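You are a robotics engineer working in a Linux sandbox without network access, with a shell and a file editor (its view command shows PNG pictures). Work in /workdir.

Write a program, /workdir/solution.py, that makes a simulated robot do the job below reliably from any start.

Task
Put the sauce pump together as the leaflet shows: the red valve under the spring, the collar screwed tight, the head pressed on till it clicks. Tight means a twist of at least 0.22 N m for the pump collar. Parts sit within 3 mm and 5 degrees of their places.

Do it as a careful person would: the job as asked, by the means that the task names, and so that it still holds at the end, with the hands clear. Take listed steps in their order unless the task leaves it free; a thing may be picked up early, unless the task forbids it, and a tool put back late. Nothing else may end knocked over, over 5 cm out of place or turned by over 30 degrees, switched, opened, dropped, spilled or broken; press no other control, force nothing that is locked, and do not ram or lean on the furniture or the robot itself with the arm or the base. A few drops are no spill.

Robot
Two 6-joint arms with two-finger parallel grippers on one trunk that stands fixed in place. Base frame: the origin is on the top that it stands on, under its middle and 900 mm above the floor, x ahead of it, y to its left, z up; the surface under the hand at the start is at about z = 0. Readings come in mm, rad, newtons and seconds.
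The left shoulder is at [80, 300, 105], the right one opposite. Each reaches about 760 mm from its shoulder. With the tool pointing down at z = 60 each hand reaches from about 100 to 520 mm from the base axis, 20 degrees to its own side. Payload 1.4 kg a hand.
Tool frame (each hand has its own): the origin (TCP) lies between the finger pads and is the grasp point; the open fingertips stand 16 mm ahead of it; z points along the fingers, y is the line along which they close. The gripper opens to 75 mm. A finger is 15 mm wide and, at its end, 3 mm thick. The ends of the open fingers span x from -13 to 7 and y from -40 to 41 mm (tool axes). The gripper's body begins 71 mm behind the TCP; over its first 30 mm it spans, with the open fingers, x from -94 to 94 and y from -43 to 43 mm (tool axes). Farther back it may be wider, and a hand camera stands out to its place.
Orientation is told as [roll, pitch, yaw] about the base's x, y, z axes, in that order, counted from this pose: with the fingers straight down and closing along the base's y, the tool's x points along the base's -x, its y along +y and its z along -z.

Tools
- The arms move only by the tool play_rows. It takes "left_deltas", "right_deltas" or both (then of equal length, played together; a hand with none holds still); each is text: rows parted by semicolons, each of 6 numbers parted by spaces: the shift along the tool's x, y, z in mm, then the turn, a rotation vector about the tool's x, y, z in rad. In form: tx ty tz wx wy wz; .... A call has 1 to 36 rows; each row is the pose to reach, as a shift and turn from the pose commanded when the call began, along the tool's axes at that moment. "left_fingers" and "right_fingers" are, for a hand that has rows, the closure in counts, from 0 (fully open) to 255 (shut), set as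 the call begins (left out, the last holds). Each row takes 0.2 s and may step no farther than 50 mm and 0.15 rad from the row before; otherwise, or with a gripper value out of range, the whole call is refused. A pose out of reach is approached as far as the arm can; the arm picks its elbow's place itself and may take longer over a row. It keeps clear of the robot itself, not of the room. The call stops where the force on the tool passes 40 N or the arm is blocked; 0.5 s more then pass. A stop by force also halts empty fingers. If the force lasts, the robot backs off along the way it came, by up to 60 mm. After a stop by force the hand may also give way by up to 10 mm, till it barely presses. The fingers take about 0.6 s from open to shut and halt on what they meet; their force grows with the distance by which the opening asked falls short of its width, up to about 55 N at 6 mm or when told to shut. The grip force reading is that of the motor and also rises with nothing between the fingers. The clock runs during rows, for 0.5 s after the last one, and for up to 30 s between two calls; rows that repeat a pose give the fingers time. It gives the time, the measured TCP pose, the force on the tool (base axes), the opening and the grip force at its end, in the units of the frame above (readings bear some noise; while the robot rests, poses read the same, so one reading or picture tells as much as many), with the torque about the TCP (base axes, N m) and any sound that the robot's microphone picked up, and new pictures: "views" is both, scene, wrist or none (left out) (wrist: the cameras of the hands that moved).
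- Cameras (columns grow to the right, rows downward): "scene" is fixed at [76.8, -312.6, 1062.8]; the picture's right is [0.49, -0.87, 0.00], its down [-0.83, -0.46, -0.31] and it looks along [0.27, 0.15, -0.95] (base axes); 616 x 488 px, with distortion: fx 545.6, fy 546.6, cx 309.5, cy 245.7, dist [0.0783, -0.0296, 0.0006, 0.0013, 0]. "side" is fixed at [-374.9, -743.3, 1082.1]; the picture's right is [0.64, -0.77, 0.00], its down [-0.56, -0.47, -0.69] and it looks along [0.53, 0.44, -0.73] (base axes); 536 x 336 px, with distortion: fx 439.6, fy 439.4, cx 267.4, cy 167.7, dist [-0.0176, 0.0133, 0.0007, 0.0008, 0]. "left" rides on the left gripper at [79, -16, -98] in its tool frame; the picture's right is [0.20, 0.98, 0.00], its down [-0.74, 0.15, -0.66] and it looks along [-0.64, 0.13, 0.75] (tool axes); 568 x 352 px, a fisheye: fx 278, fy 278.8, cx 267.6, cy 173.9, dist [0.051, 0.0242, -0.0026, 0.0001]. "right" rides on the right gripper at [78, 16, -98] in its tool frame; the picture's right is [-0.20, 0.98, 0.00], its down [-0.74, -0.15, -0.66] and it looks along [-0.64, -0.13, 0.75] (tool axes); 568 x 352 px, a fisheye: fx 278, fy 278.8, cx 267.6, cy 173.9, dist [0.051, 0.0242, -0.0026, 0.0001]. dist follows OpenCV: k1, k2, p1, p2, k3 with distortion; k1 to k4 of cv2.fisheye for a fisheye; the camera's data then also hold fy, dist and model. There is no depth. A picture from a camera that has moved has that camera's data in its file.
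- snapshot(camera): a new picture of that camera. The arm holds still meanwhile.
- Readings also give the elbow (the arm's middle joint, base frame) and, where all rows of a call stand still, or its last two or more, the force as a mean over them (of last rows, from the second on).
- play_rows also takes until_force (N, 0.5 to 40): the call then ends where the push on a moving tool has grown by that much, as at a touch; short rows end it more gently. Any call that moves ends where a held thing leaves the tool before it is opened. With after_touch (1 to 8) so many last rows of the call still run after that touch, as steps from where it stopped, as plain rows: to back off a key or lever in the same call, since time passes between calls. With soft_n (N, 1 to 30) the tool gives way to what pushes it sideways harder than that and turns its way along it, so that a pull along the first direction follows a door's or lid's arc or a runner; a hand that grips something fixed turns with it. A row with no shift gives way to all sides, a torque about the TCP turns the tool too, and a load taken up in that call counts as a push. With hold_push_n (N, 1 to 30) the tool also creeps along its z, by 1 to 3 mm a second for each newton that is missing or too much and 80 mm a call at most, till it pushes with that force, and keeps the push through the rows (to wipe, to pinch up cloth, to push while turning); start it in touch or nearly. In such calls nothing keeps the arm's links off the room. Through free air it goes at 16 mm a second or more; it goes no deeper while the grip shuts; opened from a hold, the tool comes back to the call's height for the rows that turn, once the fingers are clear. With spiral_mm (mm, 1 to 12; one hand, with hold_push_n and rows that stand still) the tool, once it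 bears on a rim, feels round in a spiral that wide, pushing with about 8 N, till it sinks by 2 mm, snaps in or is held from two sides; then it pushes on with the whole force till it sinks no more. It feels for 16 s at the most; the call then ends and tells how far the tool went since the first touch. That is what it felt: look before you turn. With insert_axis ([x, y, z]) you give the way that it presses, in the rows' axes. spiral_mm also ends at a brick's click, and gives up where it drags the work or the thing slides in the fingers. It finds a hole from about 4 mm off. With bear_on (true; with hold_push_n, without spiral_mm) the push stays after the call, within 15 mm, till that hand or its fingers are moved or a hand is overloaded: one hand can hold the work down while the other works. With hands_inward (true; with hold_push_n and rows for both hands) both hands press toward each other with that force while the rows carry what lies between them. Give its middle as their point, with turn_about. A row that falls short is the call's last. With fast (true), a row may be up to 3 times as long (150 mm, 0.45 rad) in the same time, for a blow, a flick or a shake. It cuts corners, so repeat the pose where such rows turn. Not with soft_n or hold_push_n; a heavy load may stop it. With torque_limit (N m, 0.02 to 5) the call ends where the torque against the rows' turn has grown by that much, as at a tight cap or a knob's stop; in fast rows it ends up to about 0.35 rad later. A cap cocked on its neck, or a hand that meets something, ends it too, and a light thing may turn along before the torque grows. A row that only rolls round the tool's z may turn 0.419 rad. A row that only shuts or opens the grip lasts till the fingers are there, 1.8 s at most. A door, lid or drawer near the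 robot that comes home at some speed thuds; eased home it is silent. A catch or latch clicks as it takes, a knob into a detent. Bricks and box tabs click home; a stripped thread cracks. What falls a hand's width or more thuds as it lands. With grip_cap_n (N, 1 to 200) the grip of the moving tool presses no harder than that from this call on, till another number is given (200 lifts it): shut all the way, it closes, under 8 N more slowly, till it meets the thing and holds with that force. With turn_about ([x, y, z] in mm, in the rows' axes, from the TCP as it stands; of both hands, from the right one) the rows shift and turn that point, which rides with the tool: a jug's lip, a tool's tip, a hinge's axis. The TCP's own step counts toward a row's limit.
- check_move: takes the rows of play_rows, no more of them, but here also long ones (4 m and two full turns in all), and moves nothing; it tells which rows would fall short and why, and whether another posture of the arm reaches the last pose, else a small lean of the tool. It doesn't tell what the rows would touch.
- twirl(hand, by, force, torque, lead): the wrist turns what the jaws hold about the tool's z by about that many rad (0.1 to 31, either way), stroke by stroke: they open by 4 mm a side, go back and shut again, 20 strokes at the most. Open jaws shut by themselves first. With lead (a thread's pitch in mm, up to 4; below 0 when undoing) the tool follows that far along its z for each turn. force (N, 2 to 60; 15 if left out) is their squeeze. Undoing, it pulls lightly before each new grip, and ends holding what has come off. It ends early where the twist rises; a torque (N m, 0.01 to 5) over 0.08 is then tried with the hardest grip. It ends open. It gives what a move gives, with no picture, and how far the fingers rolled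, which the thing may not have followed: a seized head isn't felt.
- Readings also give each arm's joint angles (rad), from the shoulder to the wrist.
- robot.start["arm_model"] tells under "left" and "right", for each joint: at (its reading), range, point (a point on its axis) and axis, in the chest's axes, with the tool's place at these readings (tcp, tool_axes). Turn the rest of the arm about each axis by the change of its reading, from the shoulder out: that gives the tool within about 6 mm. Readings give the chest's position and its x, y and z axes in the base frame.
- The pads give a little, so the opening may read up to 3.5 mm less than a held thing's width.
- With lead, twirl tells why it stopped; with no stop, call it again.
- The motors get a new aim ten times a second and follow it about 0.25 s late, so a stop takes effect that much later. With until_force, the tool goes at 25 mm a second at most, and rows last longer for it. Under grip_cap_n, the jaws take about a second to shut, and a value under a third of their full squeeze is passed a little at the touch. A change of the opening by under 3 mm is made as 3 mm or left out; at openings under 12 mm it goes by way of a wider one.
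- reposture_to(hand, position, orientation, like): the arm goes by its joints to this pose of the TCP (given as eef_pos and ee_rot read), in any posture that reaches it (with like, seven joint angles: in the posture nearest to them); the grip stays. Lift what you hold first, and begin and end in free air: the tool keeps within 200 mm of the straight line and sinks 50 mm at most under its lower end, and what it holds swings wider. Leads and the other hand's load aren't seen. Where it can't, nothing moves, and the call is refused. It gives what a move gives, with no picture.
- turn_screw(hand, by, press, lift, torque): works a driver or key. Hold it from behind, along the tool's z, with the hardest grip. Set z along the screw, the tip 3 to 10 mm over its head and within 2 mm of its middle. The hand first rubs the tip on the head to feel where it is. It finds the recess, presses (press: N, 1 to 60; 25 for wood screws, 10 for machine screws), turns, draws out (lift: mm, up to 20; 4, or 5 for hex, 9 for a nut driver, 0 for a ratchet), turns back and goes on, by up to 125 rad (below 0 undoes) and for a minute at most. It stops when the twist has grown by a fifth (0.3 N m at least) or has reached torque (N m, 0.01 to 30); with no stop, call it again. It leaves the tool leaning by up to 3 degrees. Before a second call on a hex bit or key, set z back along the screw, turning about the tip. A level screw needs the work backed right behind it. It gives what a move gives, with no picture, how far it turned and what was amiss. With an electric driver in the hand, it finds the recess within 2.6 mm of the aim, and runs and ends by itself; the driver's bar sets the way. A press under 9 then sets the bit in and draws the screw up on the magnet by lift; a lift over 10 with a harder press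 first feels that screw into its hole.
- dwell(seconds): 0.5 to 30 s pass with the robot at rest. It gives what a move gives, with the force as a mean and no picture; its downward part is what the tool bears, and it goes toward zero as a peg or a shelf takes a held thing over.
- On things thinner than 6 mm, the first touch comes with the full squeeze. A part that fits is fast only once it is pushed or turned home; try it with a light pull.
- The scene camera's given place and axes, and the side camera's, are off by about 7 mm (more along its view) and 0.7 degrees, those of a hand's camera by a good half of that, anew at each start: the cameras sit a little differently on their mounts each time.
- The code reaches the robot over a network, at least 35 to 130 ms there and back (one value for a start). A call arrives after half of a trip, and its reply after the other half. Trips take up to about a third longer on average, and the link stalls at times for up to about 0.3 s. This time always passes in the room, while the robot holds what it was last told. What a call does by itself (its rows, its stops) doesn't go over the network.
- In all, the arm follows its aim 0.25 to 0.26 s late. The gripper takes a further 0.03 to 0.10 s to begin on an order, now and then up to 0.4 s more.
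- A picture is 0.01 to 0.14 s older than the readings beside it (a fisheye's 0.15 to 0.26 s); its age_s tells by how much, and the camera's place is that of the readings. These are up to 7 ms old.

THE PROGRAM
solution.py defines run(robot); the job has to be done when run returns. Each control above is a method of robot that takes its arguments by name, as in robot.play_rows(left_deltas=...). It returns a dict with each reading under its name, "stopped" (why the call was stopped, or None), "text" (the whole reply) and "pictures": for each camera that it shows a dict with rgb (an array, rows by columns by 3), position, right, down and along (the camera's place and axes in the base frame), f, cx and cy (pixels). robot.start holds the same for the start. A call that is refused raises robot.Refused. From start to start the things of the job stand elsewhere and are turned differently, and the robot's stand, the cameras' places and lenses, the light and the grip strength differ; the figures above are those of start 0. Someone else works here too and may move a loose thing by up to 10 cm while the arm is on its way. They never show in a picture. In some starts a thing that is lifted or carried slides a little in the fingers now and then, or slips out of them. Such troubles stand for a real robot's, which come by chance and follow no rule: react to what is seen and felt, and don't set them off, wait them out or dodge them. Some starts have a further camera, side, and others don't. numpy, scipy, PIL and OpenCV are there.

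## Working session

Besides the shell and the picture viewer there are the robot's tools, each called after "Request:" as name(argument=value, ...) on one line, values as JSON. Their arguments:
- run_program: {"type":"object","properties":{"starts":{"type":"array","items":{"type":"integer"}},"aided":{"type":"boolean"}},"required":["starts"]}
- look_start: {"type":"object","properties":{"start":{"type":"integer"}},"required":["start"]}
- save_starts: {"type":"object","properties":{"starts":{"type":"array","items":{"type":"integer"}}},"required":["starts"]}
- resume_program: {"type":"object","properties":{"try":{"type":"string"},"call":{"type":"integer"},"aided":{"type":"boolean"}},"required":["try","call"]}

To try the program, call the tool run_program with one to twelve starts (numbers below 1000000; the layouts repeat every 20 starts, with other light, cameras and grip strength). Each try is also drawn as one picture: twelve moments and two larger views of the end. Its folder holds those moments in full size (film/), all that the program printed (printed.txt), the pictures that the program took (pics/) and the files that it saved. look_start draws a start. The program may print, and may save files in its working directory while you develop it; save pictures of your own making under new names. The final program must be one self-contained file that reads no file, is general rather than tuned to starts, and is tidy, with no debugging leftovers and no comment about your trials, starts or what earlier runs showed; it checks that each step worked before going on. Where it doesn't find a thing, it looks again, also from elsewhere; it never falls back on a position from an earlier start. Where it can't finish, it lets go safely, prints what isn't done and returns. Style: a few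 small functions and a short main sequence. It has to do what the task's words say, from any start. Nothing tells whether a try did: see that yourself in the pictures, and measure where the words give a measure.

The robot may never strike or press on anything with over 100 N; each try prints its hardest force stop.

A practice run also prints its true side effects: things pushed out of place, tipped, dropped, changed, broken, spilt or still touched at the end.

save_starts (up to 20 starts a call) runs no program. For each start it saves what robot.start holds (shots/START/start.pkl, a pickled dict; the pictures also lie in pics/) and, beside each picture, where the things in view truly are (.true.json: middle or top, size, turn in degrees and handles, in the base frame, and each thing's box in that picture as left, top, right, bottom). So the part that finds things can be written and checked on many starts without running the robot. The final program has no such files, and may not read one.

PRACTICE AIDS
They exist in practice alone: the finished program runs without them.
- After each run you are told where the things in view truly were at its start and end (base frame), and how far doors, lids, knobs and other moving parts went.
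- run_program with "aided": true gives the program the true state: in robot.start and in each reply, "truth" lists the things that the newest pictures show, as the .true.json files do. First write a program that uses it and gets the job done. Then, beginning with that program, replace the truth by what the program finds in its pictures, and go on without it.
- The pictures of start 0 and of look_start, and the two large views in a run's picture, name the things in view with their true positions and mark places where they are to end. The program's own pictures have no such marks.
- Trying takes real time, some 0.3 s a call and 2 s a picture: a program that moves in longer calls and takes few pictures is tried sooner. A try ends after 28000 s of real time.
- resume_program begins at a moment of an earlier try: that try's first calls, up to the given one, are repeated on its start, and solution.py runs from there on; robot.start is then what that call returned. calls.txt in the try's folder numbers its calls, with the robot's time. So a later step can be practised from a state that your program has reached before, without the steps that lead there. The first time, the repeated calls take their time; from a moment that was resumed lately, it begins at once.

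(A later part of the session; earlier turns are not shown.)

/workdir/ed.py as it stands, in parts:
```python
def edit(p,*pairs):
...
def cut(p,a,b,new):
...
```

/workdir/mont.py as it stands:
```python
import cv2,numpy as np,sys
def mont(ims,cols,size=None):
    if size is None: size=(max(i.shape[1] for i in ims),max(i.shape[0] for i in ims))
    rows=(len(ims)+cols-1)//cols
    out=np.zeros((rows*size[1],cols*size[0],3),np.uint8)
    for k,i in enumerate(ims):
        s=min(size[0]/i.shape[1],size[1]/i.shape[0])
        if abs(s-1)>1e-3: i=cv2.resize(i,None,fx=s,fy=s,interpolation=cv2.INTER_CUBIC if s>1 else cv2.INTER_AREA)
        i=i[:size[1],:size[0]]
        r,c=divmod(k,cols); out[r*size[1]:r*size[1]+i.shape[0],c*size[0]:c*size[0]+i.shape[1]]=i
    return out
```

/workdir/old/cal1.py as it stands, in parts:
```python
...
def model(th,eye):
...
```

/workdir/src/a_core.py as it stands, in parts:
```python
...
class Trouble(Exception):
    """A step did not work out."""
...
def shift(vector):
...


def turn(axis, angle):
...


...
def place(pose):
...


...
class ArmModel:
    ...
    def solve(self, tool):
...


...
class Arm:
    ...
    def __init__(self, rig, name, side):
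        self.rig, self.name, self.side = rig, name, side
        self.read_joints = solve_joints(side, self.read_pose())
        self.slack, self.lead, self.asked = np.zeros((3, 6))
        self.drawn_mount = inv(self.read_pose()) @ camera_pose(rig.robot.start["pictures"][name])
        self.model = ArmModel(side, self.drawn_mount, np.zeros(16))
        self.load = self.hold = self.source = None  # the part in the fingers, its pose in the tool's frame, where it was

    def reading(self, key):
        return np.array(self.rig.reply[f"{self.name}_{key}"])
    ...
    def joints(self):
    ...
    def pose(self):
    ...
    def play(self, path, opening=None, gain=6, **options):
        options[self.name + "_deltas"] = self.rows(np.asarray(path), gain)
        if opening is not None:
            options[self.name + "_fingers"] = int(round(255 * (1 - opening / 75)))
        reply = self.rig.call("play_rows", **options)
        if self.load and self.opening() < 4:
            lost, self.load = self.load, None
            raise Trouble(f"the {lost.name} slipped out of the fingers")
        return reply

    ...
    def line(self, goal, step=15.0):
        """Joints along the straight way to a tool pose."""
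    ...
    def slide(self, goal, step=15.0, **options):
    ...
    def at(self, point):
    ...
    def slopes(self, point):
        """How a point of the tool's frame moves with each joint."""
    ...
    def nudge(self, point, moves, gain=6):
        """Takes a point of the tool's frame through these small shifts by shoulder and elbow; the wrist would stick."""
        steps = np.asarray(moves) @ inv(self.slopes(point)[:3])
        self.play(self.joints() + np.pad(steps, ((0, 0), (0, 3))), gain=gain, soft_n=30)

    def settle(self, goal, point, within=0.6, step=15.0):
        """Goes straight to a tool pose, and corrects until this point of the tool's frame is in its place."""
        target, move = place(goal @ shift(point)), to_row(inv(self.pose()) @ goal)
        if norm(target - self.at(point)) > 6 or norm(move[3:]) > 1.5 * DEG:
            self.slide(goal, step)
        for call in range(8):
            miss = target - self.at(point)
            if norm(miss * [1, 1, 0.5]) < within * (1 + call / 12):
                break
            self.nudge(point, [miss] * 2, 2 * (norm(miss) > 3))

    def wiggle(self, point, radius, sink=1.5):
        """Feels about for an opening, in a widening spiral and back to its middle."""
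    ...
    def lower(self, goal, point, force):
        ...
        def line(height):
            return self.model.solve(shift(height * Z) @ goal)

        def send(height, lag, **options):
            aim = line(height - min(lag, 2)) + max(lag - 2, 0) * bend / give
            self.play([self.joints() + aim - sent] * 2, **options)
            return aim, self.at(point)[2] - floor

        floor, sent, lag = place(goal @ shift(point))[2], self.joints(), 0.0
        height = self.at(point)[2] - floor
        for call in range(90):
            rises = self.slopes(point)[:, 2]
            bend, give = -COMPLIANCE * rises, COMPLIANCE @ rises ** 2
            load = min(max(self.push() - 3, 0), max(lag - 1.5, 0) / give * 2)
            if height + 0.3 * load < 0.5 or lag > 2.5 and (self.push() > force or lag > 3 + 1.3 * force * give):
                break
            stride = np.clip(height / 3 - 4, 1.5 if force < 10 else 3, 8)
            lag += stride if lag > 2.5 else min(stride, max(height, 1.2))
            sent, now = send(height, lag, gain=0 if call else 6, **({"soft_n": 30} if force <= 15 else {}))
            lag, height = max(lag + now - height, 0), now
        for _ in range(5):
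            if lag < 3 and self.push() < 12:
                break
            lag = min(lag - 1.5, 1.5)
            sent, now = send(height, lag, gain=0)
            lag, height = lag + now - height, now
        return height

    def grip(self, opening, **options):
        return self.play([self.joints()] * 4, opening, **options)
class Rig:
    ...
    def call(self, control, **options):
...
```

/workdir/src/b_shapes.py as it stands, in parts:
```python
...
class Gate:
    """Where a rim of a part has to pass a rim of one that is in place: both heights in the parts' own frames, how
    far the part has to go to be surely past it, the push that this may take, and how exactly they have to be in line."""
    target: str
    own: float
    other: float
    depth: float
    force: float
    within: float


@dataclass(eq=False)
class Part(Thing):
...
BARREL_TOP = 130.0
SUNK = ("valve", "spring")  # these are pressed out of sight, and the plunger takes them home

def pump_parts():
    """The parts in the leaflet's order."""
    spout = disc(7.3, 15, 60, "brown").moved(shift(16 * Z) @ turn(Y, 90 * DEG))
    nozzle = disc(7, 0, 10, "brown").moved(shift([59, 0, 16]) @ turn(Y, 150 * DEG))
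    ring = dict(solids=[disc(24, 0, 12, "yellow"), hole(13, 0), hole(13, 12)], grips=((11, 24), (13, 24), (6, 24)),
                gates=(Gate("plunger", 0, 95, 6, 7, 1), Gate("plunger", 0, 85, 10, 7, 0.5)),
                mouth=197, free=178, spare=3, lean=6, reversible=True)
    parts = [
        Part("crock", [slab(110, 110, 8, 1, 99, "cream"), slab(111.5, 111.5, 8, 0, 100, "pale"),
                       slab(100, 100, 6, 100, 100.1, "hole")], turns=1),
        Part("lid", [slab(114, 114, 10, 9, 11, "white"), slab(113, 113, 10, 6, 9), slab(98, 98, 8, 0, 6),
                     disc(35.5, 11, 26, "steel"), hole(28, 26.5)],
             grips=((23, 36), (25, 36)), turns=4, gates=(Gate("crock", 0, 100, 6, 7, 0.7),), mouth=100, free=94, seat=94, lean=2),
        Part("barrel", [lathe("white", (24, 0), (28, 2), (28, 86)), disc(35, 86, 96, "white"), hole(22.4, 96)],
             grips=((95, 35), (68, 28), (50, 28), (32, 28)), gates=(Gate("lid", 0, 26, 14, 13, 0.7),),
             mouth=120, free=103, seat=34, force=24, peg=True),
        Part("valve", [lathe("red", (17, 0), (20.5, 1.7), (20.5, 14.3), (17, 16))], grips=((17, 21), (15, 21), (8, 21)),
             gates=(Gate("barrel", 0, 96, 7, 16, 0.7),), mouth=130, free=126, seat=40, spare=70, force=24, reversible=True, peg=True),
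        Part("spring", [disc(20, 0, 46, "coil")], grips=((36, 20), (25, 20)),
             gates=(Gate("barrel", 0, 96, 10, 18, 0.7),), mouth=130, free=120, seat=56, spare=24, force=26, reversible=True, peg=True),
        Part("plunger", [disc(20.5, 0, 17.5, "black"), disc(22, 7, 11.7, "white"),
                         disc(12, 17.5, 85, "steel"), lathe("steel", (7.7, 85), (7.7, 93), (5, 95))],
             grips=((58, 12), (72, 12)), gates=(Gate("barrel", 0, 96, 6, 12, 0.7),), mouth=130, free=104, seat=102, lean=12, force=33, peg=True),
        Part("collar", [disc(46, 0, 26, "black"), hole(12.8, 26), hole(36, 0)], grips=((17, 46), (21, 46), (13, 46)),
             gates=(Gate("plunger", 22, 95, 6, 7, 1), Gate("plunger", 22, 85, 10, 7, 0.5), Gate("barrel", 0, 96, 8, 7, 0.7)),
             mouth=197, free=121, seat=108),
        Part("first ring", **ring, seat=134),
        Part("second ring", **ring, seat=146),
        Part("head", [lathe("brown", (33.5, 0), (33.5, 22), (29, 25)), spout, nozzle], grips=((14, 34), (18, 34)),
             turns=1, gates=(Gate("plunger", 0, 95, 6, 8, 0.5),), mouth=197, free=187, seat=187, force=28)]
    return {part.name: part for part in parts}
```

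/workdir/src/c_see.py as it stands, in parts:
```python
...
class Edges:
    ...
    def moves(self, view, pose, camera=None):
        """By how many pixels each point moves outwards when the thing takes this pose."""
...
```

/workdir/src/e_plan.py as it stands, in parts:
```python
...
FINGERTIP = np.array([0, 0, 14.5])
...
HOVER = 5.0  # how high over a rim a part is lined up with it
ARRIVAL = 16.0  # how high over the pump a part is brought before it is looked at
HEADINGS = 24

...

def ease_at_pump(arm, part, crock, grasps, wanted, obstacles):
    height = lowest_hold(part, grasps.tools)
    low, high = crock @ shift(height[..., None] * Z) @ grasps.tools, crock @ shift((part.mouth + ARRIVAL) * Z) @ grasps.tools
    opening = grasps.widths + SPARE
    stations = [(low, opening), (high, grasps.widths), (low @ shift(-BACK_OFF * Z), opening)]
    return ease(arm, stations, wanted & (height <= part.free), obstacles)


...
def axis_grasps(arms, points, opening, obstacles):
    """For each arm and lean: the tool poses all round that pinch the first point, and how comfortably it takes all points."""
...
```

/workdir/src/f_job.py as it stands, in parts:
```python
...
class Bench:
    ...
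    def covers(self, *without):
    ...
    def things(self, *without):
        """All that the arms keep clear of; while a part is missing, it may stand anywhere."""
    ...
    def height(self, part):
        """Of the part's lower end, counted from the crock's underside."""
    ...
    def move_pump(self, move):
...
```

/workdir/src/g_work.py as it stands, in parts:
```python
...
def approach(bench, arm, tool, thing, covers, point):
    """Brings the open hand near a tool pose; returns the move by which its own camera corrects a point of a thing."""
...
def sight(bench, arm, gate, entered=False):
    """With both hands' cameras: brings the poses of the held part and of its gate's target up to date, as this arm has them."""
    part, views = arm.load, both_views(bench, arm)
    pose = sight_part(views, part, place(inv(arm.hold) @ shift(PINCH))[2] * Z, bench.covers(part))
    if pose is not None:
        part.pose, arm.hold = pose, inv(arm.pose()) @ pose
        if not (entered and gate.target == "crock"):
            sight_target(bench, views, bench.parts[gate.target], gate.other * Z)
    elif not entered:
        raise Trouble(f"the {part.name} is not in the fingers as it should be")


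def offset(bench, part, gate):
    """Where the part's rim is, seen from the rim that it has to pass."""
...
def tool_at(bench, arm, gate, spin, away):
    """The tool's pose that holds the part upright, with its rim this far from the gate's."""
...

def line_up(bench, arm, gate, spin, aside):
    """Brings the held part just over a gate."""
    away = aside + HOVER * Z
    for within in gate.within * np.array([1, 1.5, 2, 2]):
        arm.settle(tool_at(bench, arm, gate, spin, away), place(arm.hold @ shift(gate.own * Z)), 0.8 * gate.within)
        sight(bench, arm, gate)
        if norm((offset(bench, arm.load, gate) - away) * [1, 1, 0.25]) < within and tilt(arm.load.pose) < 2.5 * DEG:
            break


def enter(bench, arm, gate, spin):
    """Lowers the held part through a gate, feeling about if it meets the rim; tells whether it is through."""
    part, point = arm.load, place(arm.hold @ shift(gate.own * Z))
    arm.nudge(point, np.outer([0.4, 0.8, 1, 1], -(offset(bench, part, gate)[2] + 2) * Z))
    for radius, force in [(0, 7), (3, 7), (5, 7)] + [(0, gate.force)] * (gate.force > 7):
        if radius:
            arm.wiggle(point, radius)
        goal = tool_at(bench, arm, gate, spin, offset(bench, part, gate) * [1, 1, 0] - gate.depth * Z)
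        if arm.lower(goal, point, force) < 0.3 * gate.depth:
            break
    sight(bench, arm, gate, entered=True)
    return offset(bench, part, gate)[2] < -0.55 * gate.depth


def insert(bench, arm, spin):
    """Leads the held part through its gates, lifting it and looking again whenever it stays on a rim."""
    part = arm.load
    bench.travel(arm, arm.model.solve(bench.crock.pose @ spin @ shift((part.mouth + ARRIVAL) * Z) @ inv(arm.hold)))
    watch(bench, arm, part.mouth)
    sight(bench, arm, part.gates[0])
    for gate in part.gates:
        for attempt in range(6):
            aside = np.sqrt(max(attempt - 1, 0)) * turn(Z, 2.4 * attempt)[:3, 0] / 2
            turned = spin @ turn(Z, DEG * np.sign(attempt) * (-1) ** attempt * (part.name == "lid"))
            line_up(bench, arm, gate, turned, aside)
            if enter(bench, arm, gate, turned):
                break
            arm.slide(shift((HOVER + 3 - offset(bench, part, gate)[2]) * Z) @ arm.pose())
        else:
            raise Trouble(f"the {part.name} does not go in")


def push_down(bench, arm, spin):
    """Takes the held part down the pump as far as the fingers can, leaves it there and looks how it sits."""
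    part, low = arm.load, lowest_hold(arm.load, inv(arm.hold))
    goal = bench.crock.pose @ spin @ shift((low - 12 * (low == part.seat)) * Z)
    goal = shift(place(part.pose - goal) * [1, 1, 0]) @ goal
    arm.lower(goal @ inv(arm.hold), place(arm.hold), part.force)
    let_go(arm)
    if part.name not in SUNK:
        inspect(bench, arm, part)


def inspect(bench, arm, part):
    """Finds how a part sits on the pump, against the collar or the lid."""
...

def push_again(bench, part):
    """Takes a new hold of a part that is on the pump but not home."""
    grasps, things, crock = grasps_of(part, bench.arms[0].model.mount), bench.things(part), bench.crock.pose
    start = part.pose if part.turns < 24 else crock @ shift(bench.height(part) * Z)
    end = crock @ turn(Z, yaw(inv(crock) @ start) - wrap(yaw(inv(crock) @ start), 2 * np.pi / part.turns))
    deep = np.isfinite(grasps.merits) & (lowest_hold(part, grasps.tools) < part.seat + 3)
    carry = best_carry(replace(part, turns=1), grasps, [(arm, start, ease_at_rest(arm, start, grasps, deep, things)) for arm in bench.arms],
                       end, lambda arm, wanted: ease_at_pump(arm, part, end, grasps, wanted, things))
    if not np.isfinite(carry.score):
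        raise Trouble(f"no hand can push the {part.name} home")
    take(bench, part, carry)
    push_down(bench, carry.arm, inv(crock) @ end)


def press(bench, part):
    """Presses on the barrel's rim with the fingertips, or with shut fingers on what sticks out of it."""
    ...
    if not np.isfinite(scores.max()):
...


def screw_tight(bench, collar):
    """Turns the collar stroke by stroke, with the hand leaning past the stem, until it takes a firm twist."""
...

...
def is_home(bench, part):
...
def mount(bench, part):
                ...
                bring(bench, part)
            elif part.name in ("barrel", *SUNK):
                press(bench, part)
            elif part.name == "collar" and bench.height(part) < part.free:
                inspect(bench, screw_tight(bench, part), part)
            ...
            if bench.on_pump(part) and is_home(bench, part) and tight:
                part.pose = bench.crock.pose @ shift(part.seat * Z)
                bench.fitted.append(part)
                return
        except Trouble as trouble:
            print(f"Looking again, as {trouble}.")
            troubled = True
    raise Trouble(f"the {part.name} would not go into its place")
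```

```bash
cd /workdir; cat exp.py dev.py old/drive.py ed.py t_s.py
```

```text
# dev harness: logging, truth, dumps
import dev,traceback,copy
from dev import *
NAMES={'crock':'sauce crock','lid':'crock lid','barrel':'pump barrel','valve':'foot valve','spring':'return spring','plunger':'pump plunger','collar':'pump collar','head':'pump head'}
S=type('S',(),dict(spy=None,f=None,depth=0,n=0))
def log(*a):
    if S.f is None: S.f=open('log.txt','a')
    print('%4d'%(S.spy.n if S.spy else 0)+' '*S.depth,*['%.2f'%x if isinstance(x,(float,np.floating)) else np.array2string(x,precision=1) if isinstance(x,np.ndarray) else x for x in a],file=S.f,flush=True)
class Spy:
    def __init__(s,robot): s.r=robot;s.start=robot.start;s.Refused=robot.Refused;s.truth={};s.n=0;s.note(robot.start);S.spy=s
    def note(s,r):
        rings=[t for t in r.get('truth') or [] if t['name']=='portion ring']
        if len(rings)==2: s.truth['rings']=rings
        for t in r.get('truth') or []: s.truth[t['name']]=t
        s.last=r
    def __getattr__(s,n):
        if n.startswith('__'): raise AttributeError(n)
        def f(**k):
            r=getattr(s.r,n)(**k);s.n+=1;s.note(r)
            if 'heard' in r['text']: log('HEARD',r['text'][r['text'].index('heard'):][:40].split('\n')[0],{k:v for k,v in r.items() if 'sound' in k or 'heard' in k})
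            if r.get('stopped'): log('STOP',r['stopped'][:150])
            return r
        return f
def true_pose(part,t):
    h=max(S.corners[:,2].max() for S in part.solids);y=t['yaw']*DEG
    M=shift(t['centre'])@turn(Z,y-90*DEG*(part.name in('crock','head')))@shift(-h/2*Z)
    return M@shift(-24*X) if part.name=='head' else M
def centre(p,pose=None):
    h=max(S.corners[:,2].max() for S in p.solids);return place((p.pose if pose is None else pose)@shift(h/2*Z+24*X*(p.name=='head')))
def tr(p,pose=None):
    T=S.spy.truth
    if 'ring' in p.name.split():
        L=[t for t in S.spy.last.get('truth') or [] if t['name']=='portion ring']+T.get('rings',[])
        return min(L[:2],key=lambda t:norm(centre(p,pose)-t['centre'])) if L else None
    return T.get(NAMES[p.name])
def vs(p,pose=None):
    pose=p.pose if pose is None else pose
    if pose is None: return 'none'
    t=tr(p,pose);c=centre(p,pose)
    return '%s t%.0f y%.0f'%(c.round(),tilt(pose)/DEG,wrap(yaw(pose)+np.pi/2)/DEG)+(' err %s T t%.0f y%.0f'%((c-t['centre']).round(1),t['tilt'],t['yaw']) if t else '')
def rel(p):
    t=tr(p);c=S.spy.truth.get('sauce crock')
    if not t or not c: return ''
    h=max(S.corners[:,2].max() for S in p.solids);d=np.subtract(t['centre'],c['centre'])+[0,0,50-h/2]
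    if p.name=='head': d=d-turn(Z,(t['yaw']-90)*DEG)[:3,0]*24
    return 'TRUE %s t%.0f dy%.0f'%(d.round(),t['tilt'],wrap(t['yaw']-c['yaw'],90 if p.name=='lid' else 360))
def slim(v): return dict({k:x for k,x in v.__dict__.items() if k!='linear'},maps={})
def vdump(views,name='views.pkl'): pickle.dump([slim(v) for v in views],open(name,'wb'))
def mkview(d):
    v=View(d['camera'],d['picture'],d['pose'],d['joints'],d['hands'],d.get('balance',np.ones(3)));v.__dict__.update(d);return v
def vload(name): return [mkview(d) for d in pickle.load(open(name,'rb'))]
def dump(b,name,views=True,**k):
    st=dict(models={n:(a.drawn_mount,a.model.error,a.slack,a.lead,a.load and a.load.name,a.hold) for n,a in b.rig.arms.items()},scene=b.rig.scene_error,balance=b.rig.balance,board=b.board.pose,poses={n:p.pose for n,p in b.parts.items()},fitted=[p.name for p in b.fitted],truth=S.spy.truth,n=S.spy.n,views=[slim(v) for v in b.views[-30:]] if views else [],**k)
    pickle.dump(st,open(name,'wb'))
def restore(b,name):
    st=pickle.load(open(name,'rb'))
    for n,a in b.rig.arms.items():
        a.drawn_mount,e,a.slack,a.lead,l,a.hold=st['models'][n];a.model=ArmModel(a.side,a.drawn_mount,e);a.load=l and b.parts[l]
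    b.rig.scene_error=st['scene'];b.rig.balance=st['balance'];b.board=Thing('board',BOARD,st['board']);b.fixtures=fixtures(b.board)
    for n,p in st['poses'].items(): b.parts[n].pose=p
    b.fitted=[b.parts[n] for n in st['fitted']];b.views=[mkview(d) for d in st['views']];return st
def resume(robot,path):
    spy=Spy(robot);spy.start=dict(robot.start,pictures=pickle.load(open('/workdir/shots/0/start.pkl','rb'))['pictures'])
    b=Bench(spy);st=restore(b,'/workdir/runs/'+path);spy.n=st['n'];spy.truth=dict(st['truth'],**spy.truth);return b
def oops():
    t=traceback.format_exc().strip().split('\n');m=('OOPS',[l.strip().split('/')[-1].replace('.py", line','').replace(', in','') for l in t if l.strip().startswith('File') and 'exp.py' not in l][-5:],t[-1]);print(*m);log(*m)
def overlay(v,things,centre,half,size=330,covers=()):
    c=np.array(centre,float);d=c-place(v.pose);r=unit(np.cross(d,Z));u=unit(np.cross(r,d))
    a,b=np.meshgrid(np.linspace(-half,half,size),np.linspace(half,-half,size))
    im=cv2.remap(v.picture['rgb'][:,:,::-1],v.project(c+a[...,None]*r+b[...,None]*u).astype(np.float32),None,cv2.INTER_CUBIC)
    for t,col in zip(things,((0,255,0),(0,0,255),(255,0,255),(0,255,255))):
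        for _,loc,_,_ in t.outline(place(v.pose)):
            P=apply(t.pose,loc);P=P[shown(v,P,list(covers)+[o for o in things if o is not t])]-place(v.pose);P=P*((d@d)/(P@d))[:,None]-d
            for x,y in zip(P@r,P@u): cv2.circle(im,(int(round((x/half+1)*(size-1)/2)),int(round((1-y/half)*(size-1)/2))),1,col,-1)
    return im
def hook(owner,name,after=None,before=None):
    fn=getattr(owner,name,None)
    if fn is None: return
    def g(*a,**k):
        if before: before(*a,**k)
        S.depth+=1
        try: r=fn(*a,**k)
        finally: S.depth-=1
        if after:
            try: after(r,*a,**k)
            except Exception: log('hook failed',name,traceback.format_exc()[-300:])
        return r
    setattr(owner,name,g)
def limit(n):
    S.count=getattr(S,'count',0)+(n=='free_hands')
    if S.count>getattr(S,'most',1): raise KeyboardInterrupt('too many troubles')
def trace():
    G=[];F=[]
    hook(dev,'glimpse',lambda r,v,t,p,c,*a,**k:G.append((v,t,r,p,c)))
    hook(dev,'fit',lambda r,V,t,*a,**k:F.__setitem__(slice(None),[r[1]]))
    def show(b,V,part,t,m,half): cv2.imwrite('s%04d_%s.jpg'%(S.spy.n,part.name.replace(' ','')),mont([overlay(v,[part,t],m,half,300,b.covers(part,t)) for v in V],2))
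    def sight_(r,b,arm,gate,**k):
        part=arm.load;t=b.parts[gate.target];h=gate.other;c=place(t.pose@shift(h*Z));V=S.V;show(b,V,part,t,c+5*Z,80 if part.name=='lid' else 42);p=shift(gate.own*Z)
        log('sight',t.name,S.sc,'%.2f/%.2f'%(G[-2][2][1],G[-1][2][1]),'at',offset(b,part,gate),'t%.1f'%(tilt(part.pose)/DEG),'y%.1f'%(yaw(inv(b.crock.pose)@part.pose)/DEG) if part.turns<24 else '','dp',place(part.pose@p)-place(S.pre['poses'][part.name]@p),'dt',c-place(S.pre['poses'][t.name]@shift(h*Z)),rel(part),'tt%.1f'%(tilt(t.pose)/DEG)+rel(t)[4:] if t.name=='plunger' else '')
    def inspect_(r,b,arm,part):
        t=b.parts['collar' if b.parts['collar'] in b.fitted else 'lid'];show(b,S.V,part,t,(place(t.pose)+place(part.pose@shift(part.length*Z)))/2,75);L=inv(b.crock.pose)@part.pose
        log('INSPECT',S.sc,'%.2f'%F[0],place(L),'t%.1f y%.1f'%(tilt(L)/DEG,yaw(L)/DEG),rel(part))
    def presight(b,arm,gate,**k): S.pre=dict(poses={n:p.pose for n,p in b.parts.items()},hold=arm.hold,fitted=[p.name for p in b.fitted],part=(arm.load or gate).name,gate=arm.load and arm.load.gates.index(gate),k=k);S.b=b
    hook(dev,'sight',sight_,presight);hook(dev,'inspect',inspect_,presight)
    hook(dev,'sight_part',lambda r,V,*a:(setattr(S,'V',V),setattr(S,'sc','%.2f'%F[0]+'!'*(r is None))),lambda *a:pickle.dump(dict(S.pre,views=[slim(v) for v in S.b.views[-2:]]),open('s%04d.pkl'%S.spy.n,'wb')))
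    def appr(r,b,arm,tool,t,c,p):
        v,t,(m,sc),p,c=G[-1];cv2.imwrite('s%04d_app.jpg'%S.spy.n,overlay(v,[t.at(m)],place(t.pose@shift(p)),60,300,c));log('approach',arm.name,t.name,sc,place(r))
    hook(dev,'approach',appr)
    for n in('bring','press','push_again','free_hands','set_down'): hook(dev,n,before=lambda b,*a,n=n:(log(n.upper()),limit(n),n in('press','push_again') and dump(b,'b%04d_%s.pkl'%(S.spy.n,n),False)))
    hook(Bench,'survey_again',before=lambda b,p:log('SURVEY'))
    hook(dev,'refit',lambda r,V,p,*a:S.depth<3 and S.spy.n>150 and log('refit',p.name,r[1]))
    hook(dev,'screw_tight',before=lambda b,p:dump(b,'b%04d_screw.pkl'%S.spy.n,False))
    def twist(r,rig,c,**k):
        if 'torque_limit' in k:
            a=rig.arms['left' if 'left_deltas' in k else 'right'];log('twist',a.reading('torque').round(2).tolist(),'yaw %.0f z %.1f'%(yaw(a.pose())/DEG,a.at(PINCH)[2]),a.reading('ft_force'))
    hook(Rig,'call',twist)
    hook(dev,'enter',lambda r,*a:log('ENTER',r))
    hook(Arm,'wiggle',lambda r,a,p,rad:log('wiggle',rad,a.at(p)-S.p,a.reading('ft_force')),lambda a,p,*k:setattr(S,'p',a.at(p)))
    hook(dev,'plan_carry',lambda r,b,p:log('plan',p.name,r[1],r[0].arm.name,'score',r[0].score,'lean %.0f h %.0f'%(np.arccos(-r[0].tool[2,2])/DEG,place(r[0].tool@shift(PINCH))[2]),vs(p)))
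    hook(dev,'close_on',lambda r,arm,t,w:log('closed',arm.opening(),w))
    hook(dev,'mount',before=lambda b,p,*a:(dump(b,'b%04d_%s.pkl'%(S.spy.n,p.name.replace(' ',''))),log('MOUNT',p.name,'cpu %.0f'%time.process_time())))
    hook(dev,'insert',before=lambda b,a,e:dump(b,'b%04d_insert.pkl'%S.spy.n,False,spin=e))
    hook(Arm,'lower',lambda r,arm,goal,point,force,*a:log('lower f%.0f left %.1f maxF %.0f'%(force,r,S.F),arm.reading('ft_force'),'off',(place(arm.pose()@shift(point))-place(goal@shift(point)))[:2]),lambda *a:setattr(S,'F',0))
    hook(Arm,'push',lambda r,a:setattr(S,'F',max(getattr(S,'F',0),r)))
    hook(Bench,'locate',lambda r,b,p,*a:log('located',p.name,vs(p)))
    hook(dev,'find',lambda r,V,p,*a:log('find',p.name,[(place(q)[:2].round().tolist(),round(float(s),2)) for q,s in r[:3]]))
    hook(Bench,'find_label',lambda r,b:log('label',vs(b.crock)))
    hook(dev,'label_shares',lambda r,*a:log('shares',(r*10).round()))
    hook(dev,'screw_tight',lambda r,b,p:log('screwed',r.reading('torque')))
    init=Trouble.__init__;Trouble.__init__=lambda s,m:(init(s,m),log('TROUBLE',m))[0]
def verdict(b):
    for c in('scene','left','right'): b.rig.look(c)
    if S.spy.truth: log('END',*['%s %s;'%(n,rel(p)[5:]) for n,p in b.parts.items() if p.pose is not None and n!='crock'])
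# development helpers: loads src modules into one namespace
os_=__import__("os");os_.environ.update(OMP_NUM_THREADS="1",OPENBLAS_NUM_THREADS="1")
import glob,pickle,os,sys,time
import numpy as np
np.set_printoptions(precision=2,suppress=True,linewidth=170)
for _f in sorted(glob.glob('/workdir/src/*.py')):
    exec(compile(open(_f).read(),_f,'exec'),globals())
from mont import mont
import __main__
class Fake:
    class Refused(Exception): pass
    def __init__(s,start): s.start=start
    def snapshot(s,camera): return s.next
def replay(L,pick=lambda r:True):
    f=Fake(L[0]);rig=Rig(f);V=[]
    for r in L[1:]:
        if 'left_eef_pos' in r:
            rig.reply=r
            for a in rig.arms.values(): a.update()
        for k in r.get('pictures',{}):
            if k!='side' and pick(r): f.next=r;v=rig.look(k);v.tag=r.get('tag');v.truth=r.get('truth');V.append(v)
    return rig,V
def rectify(v,centre,half=(30,30),k=7,up=Z):
    centre=np.array(centre,float);d=centre-place(v.pose);r=unit(np.cross(d,up))
    a,b=np.meshgrid(np.arange(-half[0]*k,half[0]*k)/k,-np.arange(-half[1]*k,half[1]*k)/k)
    px=v.project(centre+a[...,None]*r+b[...,None]*up).astype(np.float32)
    im=cv2.remap(v.picture['rgb'][:,:,::-1],px,None,cv2.INTER_CUBIC)
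    for i in range(-half[0]//5*5,half[0]+1,5):
        for j in range(-half[1]//5*5,half[1]+1,5):
            cv2.circle(im,((i+half[0])*k,(half[1]-j)*k),2 if i==0 or j==0 else 1,(0,255,0),-1)
    cv2.putText(im,'el%.0f d%.0f z%.0f'%(np.degrees(np.arcsin(-unit(d)[2])),norm(d),centre[2]),(2,12),0,.45,(255,255,255));return im
import sys;sys.path.insert(0,'/workdir')
from exp import *
def run(robot):
    b=Bench(Spy(robot));trace()
    try:
        b.survey()
        for p in list(b.parts.values())[1:]: dev.mount(b,p)
        b.park(*b.arms)
    except BaseException: oops()
    verdict(b)
def edit(p,*pairs):
    s=open(p).read()
    for a,b in pairs:
        assert a in s,(p,a);s=s.replace(a,b)
    open(p,'w').write(s)
def cut(p,a,b,new):
    s=open(p).read();i=s.index(a);j=s.index(b,i) if b else len(s);open(p,'w').write(s[:i]+new+s[j:])
# replay saved sights: python t_s.py run n n ...
from exp import *
def load(f):
    d=pickle.load(open('runs/%s.pkl'%f,'rb'));V=[mkview(v) for v in d['views']]
    b=Bench.__new__(Bench);b.parts=pump_parts();b.crock=b.parts['crock'];b.views=V
    for n,p in d['poses'].items(): b.parts[n].pose=p
    b.fitted=[b.parts[n] for n in d['fitted']];return b,V,d
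def redo(f):
    b,V,d=load(f);part=b.parts[d['part']];tool=V[0].hands[V[0].camera][0];held=d['gate'] is not None
    arm=type('A',(),dict(name=0,hold=d['hold'],load=part if held else None,pose=lambda s:tool))()
    dev.both_views=lambda *a:list(V);dev.watch=lambda *a:0;S.spy.n=int(f[-4:]);os.chdir('v')
    try: dev.sight(b,arm,part.gates[d['gate']],**d['k']) if held else dev.inspect(b,arm,part);im=cv2.imread(glob.glob('s%04d_%s.jpg'%(S.spy.n,part.name.replace(' ','')))[0])
    except Trouble as e: im=mont([overlay(v,[part],place(part.pose),75,300) for v in V],2)
    os.chdir('..');return im
if __name__=='__main__':
    S.spy=type('',(),dict(n=0,truth={},last={}))();S.f=sys.stdout;trace()
    I=[redo(sys.argv[1]+'/s%04d'%int(n)) for n in sys.argv[2:]];cv2.imwrite('v/a.jpg',mont(I,2));os.system('rm -f v/s0*')
```

```bash
cd /workdir; cp -r src old/src038; cat > p1.py <<'EOF'
from ed import *
edit('src/a_core.py',
('''        self.load = self.hold = self.source = None  # the part in the fingers, its pose in the tool's frame, where it was
''','''        self.load = self.hold = self.source = None  # the part in the fingers, its pose in the tool's frame, where it was
        self.lag = 0.0  # how far the command lies below the tool while that bears on something
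'''),
('''        reply = self.rig.call("play_rows", **options)
        if self.load''','''        reply, self.lag = self.rig.call("play_rows", **options), 0.0
        if self.load'''),
('''        steps = np.asarray(moves) @ inv(self.slopes(point)[:3])
        self.play(self.joints() + np.pad(steps, ((0, 0), (0, 3))), gain=gain, soft_n=30)
''','''        steps, aim = np.asarray(moves) @ inv(self.slopes(point)[:3]), self.at(point)[2] - self.lag + moves[-1][2]
        self.play(self.joints() + np.pad(steps, ((0, 0), (0, 3))), gain=gain, soft_n=30)
        self.lag = max(self.at(point)[2] - aim, 0)
'''),
('''            self.nudge(point, [miss] * 2, 2 * (norm(miss) > 3))
''','''            self.nudge(point, [miss] * 2, 2 * (norm(miss) > 3))
        self.lag = 0.0
'''),
('''        floor, sent, lag = place(goal @ shift(point))[2], self.joints(), 0.0
''','''        floor, sent, lag = place(goal @ shift(point))[2], self.model.solve(shift(-self.lag * Z) @ self.pose()), self.lag
'''),
('''            lag, height = lag + now - height, now
        return height
''','''            lag, height = lag + now - height, now
        self.lag = max(lag, 0)
        return height
'''))
edit('src/b_shapes.py',
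('''    far the part has to go to be surely past it, the push that this may take, and how exactly they have to be in line."""''',
'''    far the part has to go to be surely past it, the push that this may take, how exactly they have to be in line,
    and how far the part that went in before may still stick out there."""'''),
('''    within: float

''','''    within: float
    blocked: float = 0.0

'''),
('''SUNK = ("valve", "spring")  # these are pressed out of sight, and the plunger takes them home''','''SUNK = ("valve", "spring")  # these are only set into the barrel; the plunger takes them home'''),
('''gates=(Gate("plunger", 0, 95, 6, 7, 1), Gate("plunger", 0, 85, 10, 7, 0.5)),
                mouth=197''','''gates=(Gate("plunger", 0, 95, 20, 7, 0.7),), mouth=197'''),
('''seat=40, spare=70, force=24''','''seat=40, spare=90, force=16'''),
('''grips=((36, 20), (25, 20)),
             gates=(Gate("barrel", 0, 96, 10, 18, 0.7),), mouth=130, free=120, seat=56, spare=24, force=26''','''grips=((42, 20), (25, 20)),
             gates=(Gate("barrel", 0, 96, 10, 20, 0.7, 8),), mouth=130, free=100, seat=56, spare=48, force=22'''),
('''gates=(Gate("barrel", 0, 96, 6, 12, 0.7),)''','''gates=(Gate("barrel", 0, 96, 10, 30, 0.7, 13),)'''),
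('''gates=(Gate("plunger", 22, 95, 6, 7, 1), Gate("plunger", 22, 85, 10, 7, 0.5), Gate("barrel", 0, 96, 8, 7, 0.7)),''','''gates=(Gate("plunger", 22, 95, 20, 7, 0.7), Gate("lid", 0, 36, 8, 7, 0.7)),'''))
edit('src/e_plan.py',('shift((part.mouth + ARRIVAL) * Z) @ grasps.tools','shift(arrival(part) * Z) @ grasps.tools'),
('''def ease_at_pump(''','''def arrival(part):
    """The height on the pump to which a part is brought before it is looked at."""
    return part.mouth + 16 + part.gates[0].blocked / 2


def ease_at_pump('''),
('''ARRIVAL = 16.0  # how high over the pump a part is brought before it is looked at
''',''))
edit('src/g_work.py',
('''        if not (entered and gate.target == "crock"):
''','''        if not entered:
'''),
('''def line_up(bench, arm, gate, spin, aside):
    """Brings the held part just over a gate."""
    away = aside + HOVER * Z
''','''def line_up(bench, arm, gate, spin, away):
    """Brings the held part just over a gate."""
'''),
('shift((part.mouth + ARRIVAL) * Z)','shift(arrival(part) * Z)'),
('''            aside = np.sqrt(max(attempt - 1, 0)) * turn(Z, 2.4 * attempt)[:3, 0] / 2
''','''            aside, blocked = np.sqrt(max(attempt - 1, 0)) * turn(Z, 2.4 * attempt)[:3, 0] / 2, gate.blocked * (attempt == 0)
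'''),
('''            line_up(bench, arm, gate, turned, aside)
            if enter(bench, arm, gate, turned):
''','''            line_up(bench, arm, gate, turned, aside + (HOVER + blocked) * Z)
            if enter(bench, arm, gate, turned, () if blocked else (0, 3, 5)):
'''),
('shift((low - 12 * (low == part.seat)) * Z)','shift((low - (12 if low == part.seat else 4)) * Z)'),
('''            elif part.name in ("barrel", *SUNK):
                press(bench, part)
''','''            elif part.name == "barrel":
                press(bench, part)
'''),
('''            else:
                push_again(bench, part)
''','''            elif not is_home(bench, part):
                push_again(bench, part)
'''),
('''                part.pose = bench.crock.pose @ shift(part.seat * Z)
                bench.fitted.append(part)
                return
''','''                bench.fitted.append(part)
                for done in bench.fitted[:-1] if part.name in SUNK else bench.fitted:
                    done.pose = bench.crock.pose @ shift(done.seat * Z)
                return
'''))
cut('src/g_work.py','def enter(','def insert(','''def enter(bench, arm, gate, spin, radii):
    """Lowers the held part through a gate, feeling about this widely if it meets the rim; tells whether it is through."""
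    def lower(force):
        return arm.lower(tool_at(bench, arm, gate, spin, offset(bench, part, gate) * [1, 1, 0] - gate.depth * Z), point, force)

    part, point = arm.load, place(arm.hold @ shift(gate.own * Z))
    arm.nudge(point, np.outer([0.4, 0.8, 1, 1], -(min(offset(bench, part, gate)[2], HOVER + 2) + 2) * Z))
    for radius in radii:
        if radius:
            arm.wiggle(point, radius)
        if lower(7) < 0.3 * gate.depth:
            break
    if gate.force > 7:
        lower(gate.force)
    sight(bench, arm, gate, entered=True)
    return offset(bench, part, gate)[2] < min(0.45 * gate.depth, 5) - gate.depth


''')
cut('src/g_work.py','def press(','def screw_tight(','''def press(bench, barrel):
    """Presses the barrel home, with the fingertips on its rim."""
    lid, clear, low = bench.parts["lid"], bench.height(barrel) + barrel.length + 20, BARREL_TOP - 6
    options = axis_grasps(bench.arms, place(bench.crock.pose @ shift(np.c_[[clear + 6, low + 12]] * Z)), 30, bench.things(barrel))
    arm, tools, scores = max(options, key=lambda option: option[2].max())
    if not np.isfinite(scores.max()):
        raise Trouble("no hand can press on the barrel")
    tool = tools[scores.argmax()]
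    bench.move_pump(approach(bench, arm, tool, lid, bench.covers(lid), 20 * Z))
    aim = shift(place(bench.crock.pose - tool @ shift(FINGERTIP))) @ tool
    arm.slide(shift(clear * Z) @ aim, opening=24)
    arm.settle(shift((clear - 8) * Z) @ aim, FINGERTIP)
    left = arm.lower(shift(low * Z) @ aim, FINGERTIP, barrel.force)
    barrel.pose = bench.crock.pose @ shift((low + left - 2 - barrel.length) * Z)
    arm.slide(shift(15 * Z) @ arm.pose())
    arm.slide(arm.pose() @ shift(-35 * Z), opening=75)
    inspect(bench, arm, barrel)


''')
EOF
PYTHONPATH=. python p1.py; python -c "import dev"; cat tbl.txt | head -45; ls runs | tail -30; ls runs/030_start40 runs/026_* | head -40; cat t_f.py
```

```text
--- 0 ['scene', 'right', 'left', 'side'] [  76.8 -312.6 1062.8] (488, 616, 3) 545.6 [399.4, 296.2, 130.5] [399.8, -296.8, 130.6] [0.0, 0.0, 105.0]
    sauce crock [231.0, -177.0, 62.0] [112.0, 112.0, 100.0] 142.0 0 [12.0, 112.0] 
    crock lid [196.0, 52.0, 25.0] [114.0, 114.0, 26.0] -110.0 0 [12.0, 38.0] 
    pump barrel [390.0, -32.0, 60.0] [35.0, 35.0, 96.0] -131.0 0 [12.0, 108.0] 
    foot valve [451.0, 67.0, 8.0] [21.0, 21.0, 16.0] -56.0 180 [0.0, 16.0] 
    return spring [399.0, -411.0, 35.0] [20.0, 20.0, 46.0] 125.0 0 [12.0, 58.0] 
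    pump plunger [360.0, -295.0, 60.0] [21.0, 21.0, 95.0] -90.0 0 [12.0, 107.0] HID
    portion ring [378.0, -461.0, 18.0] [24.0, 24.0, 12.0] -32.0 0 [12.0, 24.0] 
    portion ring [328.0, -412.0, 18.0] [24.0, 24.0, 12.0] -130.0 0 [12.0, 24.0] 
    pump collar [408.0, -189.0, 25.0] [46.0, 46.0, 26.0] 128.0 0 [12.0, 38.0] 
    pump head [181.0, -395.0, 24.0] [34.0, 82.0, 24.0] -146.0 0 [12.0, 37.0] 
    cup of grounds [320.0, 330.0, 33.0] [60.0, 57.0, 65.0] -90.0 0 [0.0, 65.0] 
    roasted bean jar [360.0, 200.0, 50.0] [80.0, 80.0, 100.0] -90.0 0 [0.0, 100.0] 
    print key [543.0, -310.0, 79.0] None None None None HID
    label printer [560.0, -270.0, 51.0] [130.0, 200.0, 101.0] -90.0 0 [0.0, 101.0] 
    pump drying board [285.0, -170.0, 14.0] [620.0, 260.0, 28.0] -90.0 0 [0.0, 28.0] 
    label printer cover [611.0, -270.0, 91.0] None None None None 
--- 1 ['scene', 'right', 'left', 'side'] [ -99.7 -277.7 1400.9] (488, 616, 3) 645.1 [397.1, 296.6, 131.5] [399.5, -297.1, 130.8] [0.1, -0.0, 104.9]
    sauce crock [310.0, -70.0, 62.0] [112.0, 112.0, 100.0] -90.0 0 [12.0, 112.0] 
    crock lid [277.0, 113.0, 25.0] [114.0, 114.0, 26.0] -86.0 0 [12.0, 38.0] 
    pump barrel [453.0, 190.0, 60.0] [35.0, 35.0, 96.0] 104.0 0 [12.0, 108.0] 
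    foot valve [323.0, 203.0, 20.0] [21.0, 21.0, 16.0] 2.0 0 [12.0, 28.0] 
    return spring [409.0, -47.0, 35.0] [20.0, 20.0, 46.0] 174.0 0 [12.0, 58.0] 
    pump plunger [410.0, -195.0, 60.0] [21.0, 21.0, 95.0] -90.0 0 [12.0, 107.0] 
    portion ring [213.0, -163.0, 18.0] [24.0, 24.0, 12.0] 48.0 0 [12.0, 24.0] 
    portion ring [327.0, -393.0, 12.0] [24.0, 24.0, 12.0] -178.0 90 [-5.0, 29.0] 
    pump collar [295.0, -227.0, 25.0] [46.0, 46.0, 26.0] 14.0 0 [12.0, 38.0] 
    pump head [445.0, -368.0, 24.0] [34.0, 82.0, 24.0] 44.0 0 [12.0, 37.0] 
    roasted bean jar [410.0, 300.0, 50.0] [80.0, 80.0, 100.0] -90.0 0 [0.0, 100.0] 
    cup of grounds [370.0, 430.0, 33.0] [60.0, 57.0, 65.0] -90.0 0 [0.0, 65.0] 
    print key [593.0, -210.0, 79.0] None None None None 
    probe thermometer [249.0, 393.0, 9.0] [215.0, 32.0, 18.0] -100.0 0 [0.0, 18.0] 
    sauce pump leaflet [603.0, 157.0, 133.0] [420.0, 193.0, 265.0] -87.0 0 [0.0, 265.0] 
    pump drying board [335.0, -70.0, 14.0] [620.0, 260.0, 28.0] -90.0 0 [0.0, 28.0] 
--- 2 ['scene', 'right', 'left', 'side'] [  56.8  -50.8 1087.2] (488, 616, 3) 628.8 [399.5, 297.0, 130.3] [399.5, -296.7, 130.9] [-0.1, 0.0, 104.8]
    sauce crock [236.0, 4.0, 62.0] [112.0, 112.0, 100.0] -17.0 0 [12.0, 112.0] 
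    crock lid [217.0, 285.0, 25.0] [114.0, 114.0, 26.0] -119.0 0 [12.0, 38.0] 
    pump barrel [343.0, 290.0, 60.0] [35.0, 35.0, 96.0] 28.0 0 [12.0, 108.0] 
    foot valve [413.0, 249.0, 20.0] [21.0, 21.0, 16.0] 77.0 0 [12.0, 28.0] 
    return spring [433.0, -102.0, 35.0] [20.0, 20.0, 46.0] -26.0 0 [12.0, 58.0] 
    pump plunger [387.0, -110.0, 60.0] [21.0, 21.0, 95.0] -90.0 0 [12.0, 107.0] 
    portion ring [344.0, -66.0, 18.0] [24.0, 24.0, 12.0] 148.0 0 [12.0, 24.0] 
    portion ring [456.0, 117.0, 12.0] [24.0, 24.0, 12.0] -89.0 90 [-5.0, 29.0] 
    pump collar [223.0, -131.0, 25.0] [46.0, 46.0, 26.0] 99.0 0 [12.0, 38.0] 
    pump head [415.0, -4.0, 24.0] [34.0, 82.0, 24.0] -142.0 0 [12.0, 37.0] 
029_start19
030_start40
030_start41
030_start42
030_start43
030_start44
030_start45
030_start46
030_start47
030_start48
030_start49
031_start46
031_start58
031_start59
032_start59
033_start59
034_start59
035_start66
035_start78
035_start79
036_start66
037_start66
037_start78
037_start79
038_start66
038_start78
038_start79
038_start86
038_start98
038_start99
runs/026_start30:
b.pkl
calls.txt
film
film.png
pics
printed.txt
solution.py
views.pkl

runs/026_start31:
b.pkl
calls.txt
film
film.png
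pics
printed.txt
solution.py
views.pkl

runs/026_start32:
b.pkl
calls.txt
film
film.png
pics
printed.txt
solution.py
views.pkl

runs/026_start33:
b.pkl
calls.txt
film
film.png
pics
printed.txt
solution.py
views.pkl

from t_col import *
from multiprocessing import Pool
ORDER=['crock','lid','barrel','collar','head','first ring','second ring','valve','spring']
def pick(V,s):
    if s>=40: return V
    C=[v for v in V if v.tag[1]=='close' and not(s==26)];keep=[]
    for v in sorted(C,key=lambda v:-place(v.pose)[2]):
        if all(norm(place(v.pose)-place(k.pose))>130 for k in keep): keep.append(v)
    return V[:17]+keep[:6]
def err(p,pose,t,g):
    h=max(S.corners[:,2].max() for S in p.solids);c=place(pose@shift(h/2*Z+24*X*(p.name=='head')))-g
    tl=tilt(pose)/DEG;tt=t['tilt']
    if p.reversible: tl=min(tl,180-tl);tt=min(tt,180-tt)
    ey=wrap(yaw(pose)/DEG-t['yaw']+90,360 if p.name=='head' else 90) if p.turns<24 else wrap(np.arctan2(pose[1,2],pose[0,2])/DEG-t['yaw']-90,180) if tt>40 else 0
    return c-t["centre"]-[0,0,1],tl-tt,ey*(p.name!="barrel" or tt>85)
def one(s):
    V,st=load(s);V=pick(V,s);parts=pump_parts();board=Thing('board',BOARD,st['board']);g=gauge(st);out=[]
    pl=parts['plunger'];pl.pose=board.pose@shift(PLUNGER_SOCKET);covers=[pl];res={}
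    for n in ORDER:
        if len(sys.argv)>2 and n not in sys.argv[2].split(',') and n!='crock': continue
        p=parts[n];t0=time.process_time();log=[];p.pose,sc=find(V,p,board,covers,log);covers.append(p)
        e=min((err(p,p.pose,t,g) for t in(st['truth']['rings'] if 'ring' in n.split() else [tru(st,n)])),key=lambda e:norm(e[0]))
        res[n]=(sc,e,time.process_time()-t0,log,p.pose)
    return s,res
if __name__=='__main__':
    R=dict(Pool(2).map(one,eval(sys.argv[1]),1));pickle.dump(R,open('v/find.pkl','wb'))
    for n in ORDER:
        r=[(s,*R[s][n]) for s in R if n in R[s]]
        if not r: continue
        print(n,'score',np.percentile([x[1] for x in r],[0,50,100]),'err med',np.median([[*abs(x[2][0]),abs(x[2][1]),abs(x[2][2])] for x in r],0),'t %.1f'%np.mean([x[3] for x in r]))
        for s,sc,e,t,log,_ in r:
            if norm(e[0])>5.5 or abs(e[1])>7 or abs(e[2])>7: print('    ',s,'%.2f'%sc,e[0],'%.0f %.0f'%e[1:],[(tuple(map(int,p)),round(float(v),2),round(float(q),2)) for p,v,q in log] if norm(e[0])>15 else '')
```

```bash
cd /workdir; cat t_col.py | head -30; ls runs | grep -E '^02[56]' | tr '\n' ' '; grep -E '^---|tilt' tbl.txt | head -0; awk '/^---/{printf "\n%s:",$2} /sauce crock|crock lid|pump barrel|foot valve|return spring|portion ring|pump collar|pump head/{ n=split($0,a,"\\] "); split(a[3],b," "); if (b[2]!=0 && b[2]!=180) printf " %s t%s;", a[1], b[2] }' tbl.txt | sed 's/  */ /g'
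```

```text
from t_c import *
def truth_pose(p,t,st):
    h=max(S.corners[:,2].max() for S in p.solids)
    y=t['yaw']*DEG;tl=t['tilt']*DEG
    if t['tilt'] in(0,180): M=true_pose(p,t)
    else: M=shift(t['centre'])@turn(Z,y+90*DEG)@turn(Y,tl)@shift(-h/2*Z)
    return M
def gauge(st):
    t=st['truth']['pump drying board'];return place(st['board'])-[*t['centre'][:2],0]
def board_colour(v,st):
    a,c=np.meshgrid(np.arange(-120,121,8),np.arange(-300,301,8));P=apply(st['board'],np.stack([a,c,0*a+12],-1).reshape(-1,3))
    px=sample(v.picture['rgb'].astype(np.float32),v.project(P));px=px[np.isfinite(px).all(1)];px=px[px[:,2]>1.15*px[:,0]+3]
    return np.median(px,0) if len(px)>30 else None
if __name__=='__main__':
    D={};refs=[]
    rng=np.random.default_rng(0)
    for s in range(20,40):
        V,st=load(s);parts=pump_parts();g=gauge(st)
        for n,p in parts.items(): p.pose=shift(g)@truth_pose(p,tru(st,n),st)
        for v in V[:-1]:
            ref=board_colour(v,st)
            if ref is None: continue
            refs.append((s,v.camera=='scene',*ref));im=cv2.GaussianBlur(v.picture['rgb'].astype(np.float32),(0,0),.7)
            for n,p in parts.items():
                t=tru(st,n)
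                if (s,n)==(26,'lid') or (t['tilt']%180 and n in('lid','crock','head','collar','barrel')): continue
                S=p.solids[0];loc=S.centre+(S.skin-S.centre)*(.9 if n in('crock','lid') else .45)
                if n=='lid': loc=loc[norm(loc[:,:2],axis=1)>38]
                if n=='barrel': loc=S.centre+(S.skin-S.centre)*[.4,.4,.6]
                if 'ring' in n.split(): loc=S.centre+(S.skin-S.centre)*[.8,.8,.3]
025_start20 025_start21 025_start22 025_start23 025_start24 025_start25 025_start26 025_start27 025_start28 025_start29 026_start30 026_start31 026_start32 026_start33 026_start34 026_start35 026_start36 026_start37 026_start38 026_start39 
0:
1: portion ring [327.0, -393.0, 12.0 t90;
2: portion ring [456.0, 117.0, 12.0 t90;
3: return spring [490.0, -329.0, 9.0 t90;
4: pump barrel [499.0, 118.0, 33.0 t63;
5: pump head [469.0, -348.0, 22.0 t27;
6:
7: pump collar [209.0, -90.0, 22.0 t28;
8: pump barrel [515.0, -235.0, 16.0 t88; portion ring [482.0, -516.0, 12.0 t90;
9: pump barrel [500.0, 1.0, 44.0 t45; portion ring [483.0, -261.0, 12.0 t90;
10: pump barrel [464.0, -90.0, 16.0 t88; pump head [360.0, -398.0, 14.0 t33;
11: return spring [361.0, -428.0, 9.0 t90;
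12: sauce crock [191.0, -205.0, 60.0 t11; return spring [500.0, -31.0, 9.0 t90;
13: crock lid [193.0, 233.0, 24.0 t12; portion ring [481.0, 88.0, 12.0 t90;
14: portion ring [198.0, -353.0, 12.0 t90;
15: portion ring [469.0, -140.0, 12.0 t90;
16: pump barrel [494.0, 32.0, 22.0 t79; pump head [480.0, -500.0, 17.0 t18;
17: crock lid [198.0, 260.0, 24.0 t12;
18:
19:
```

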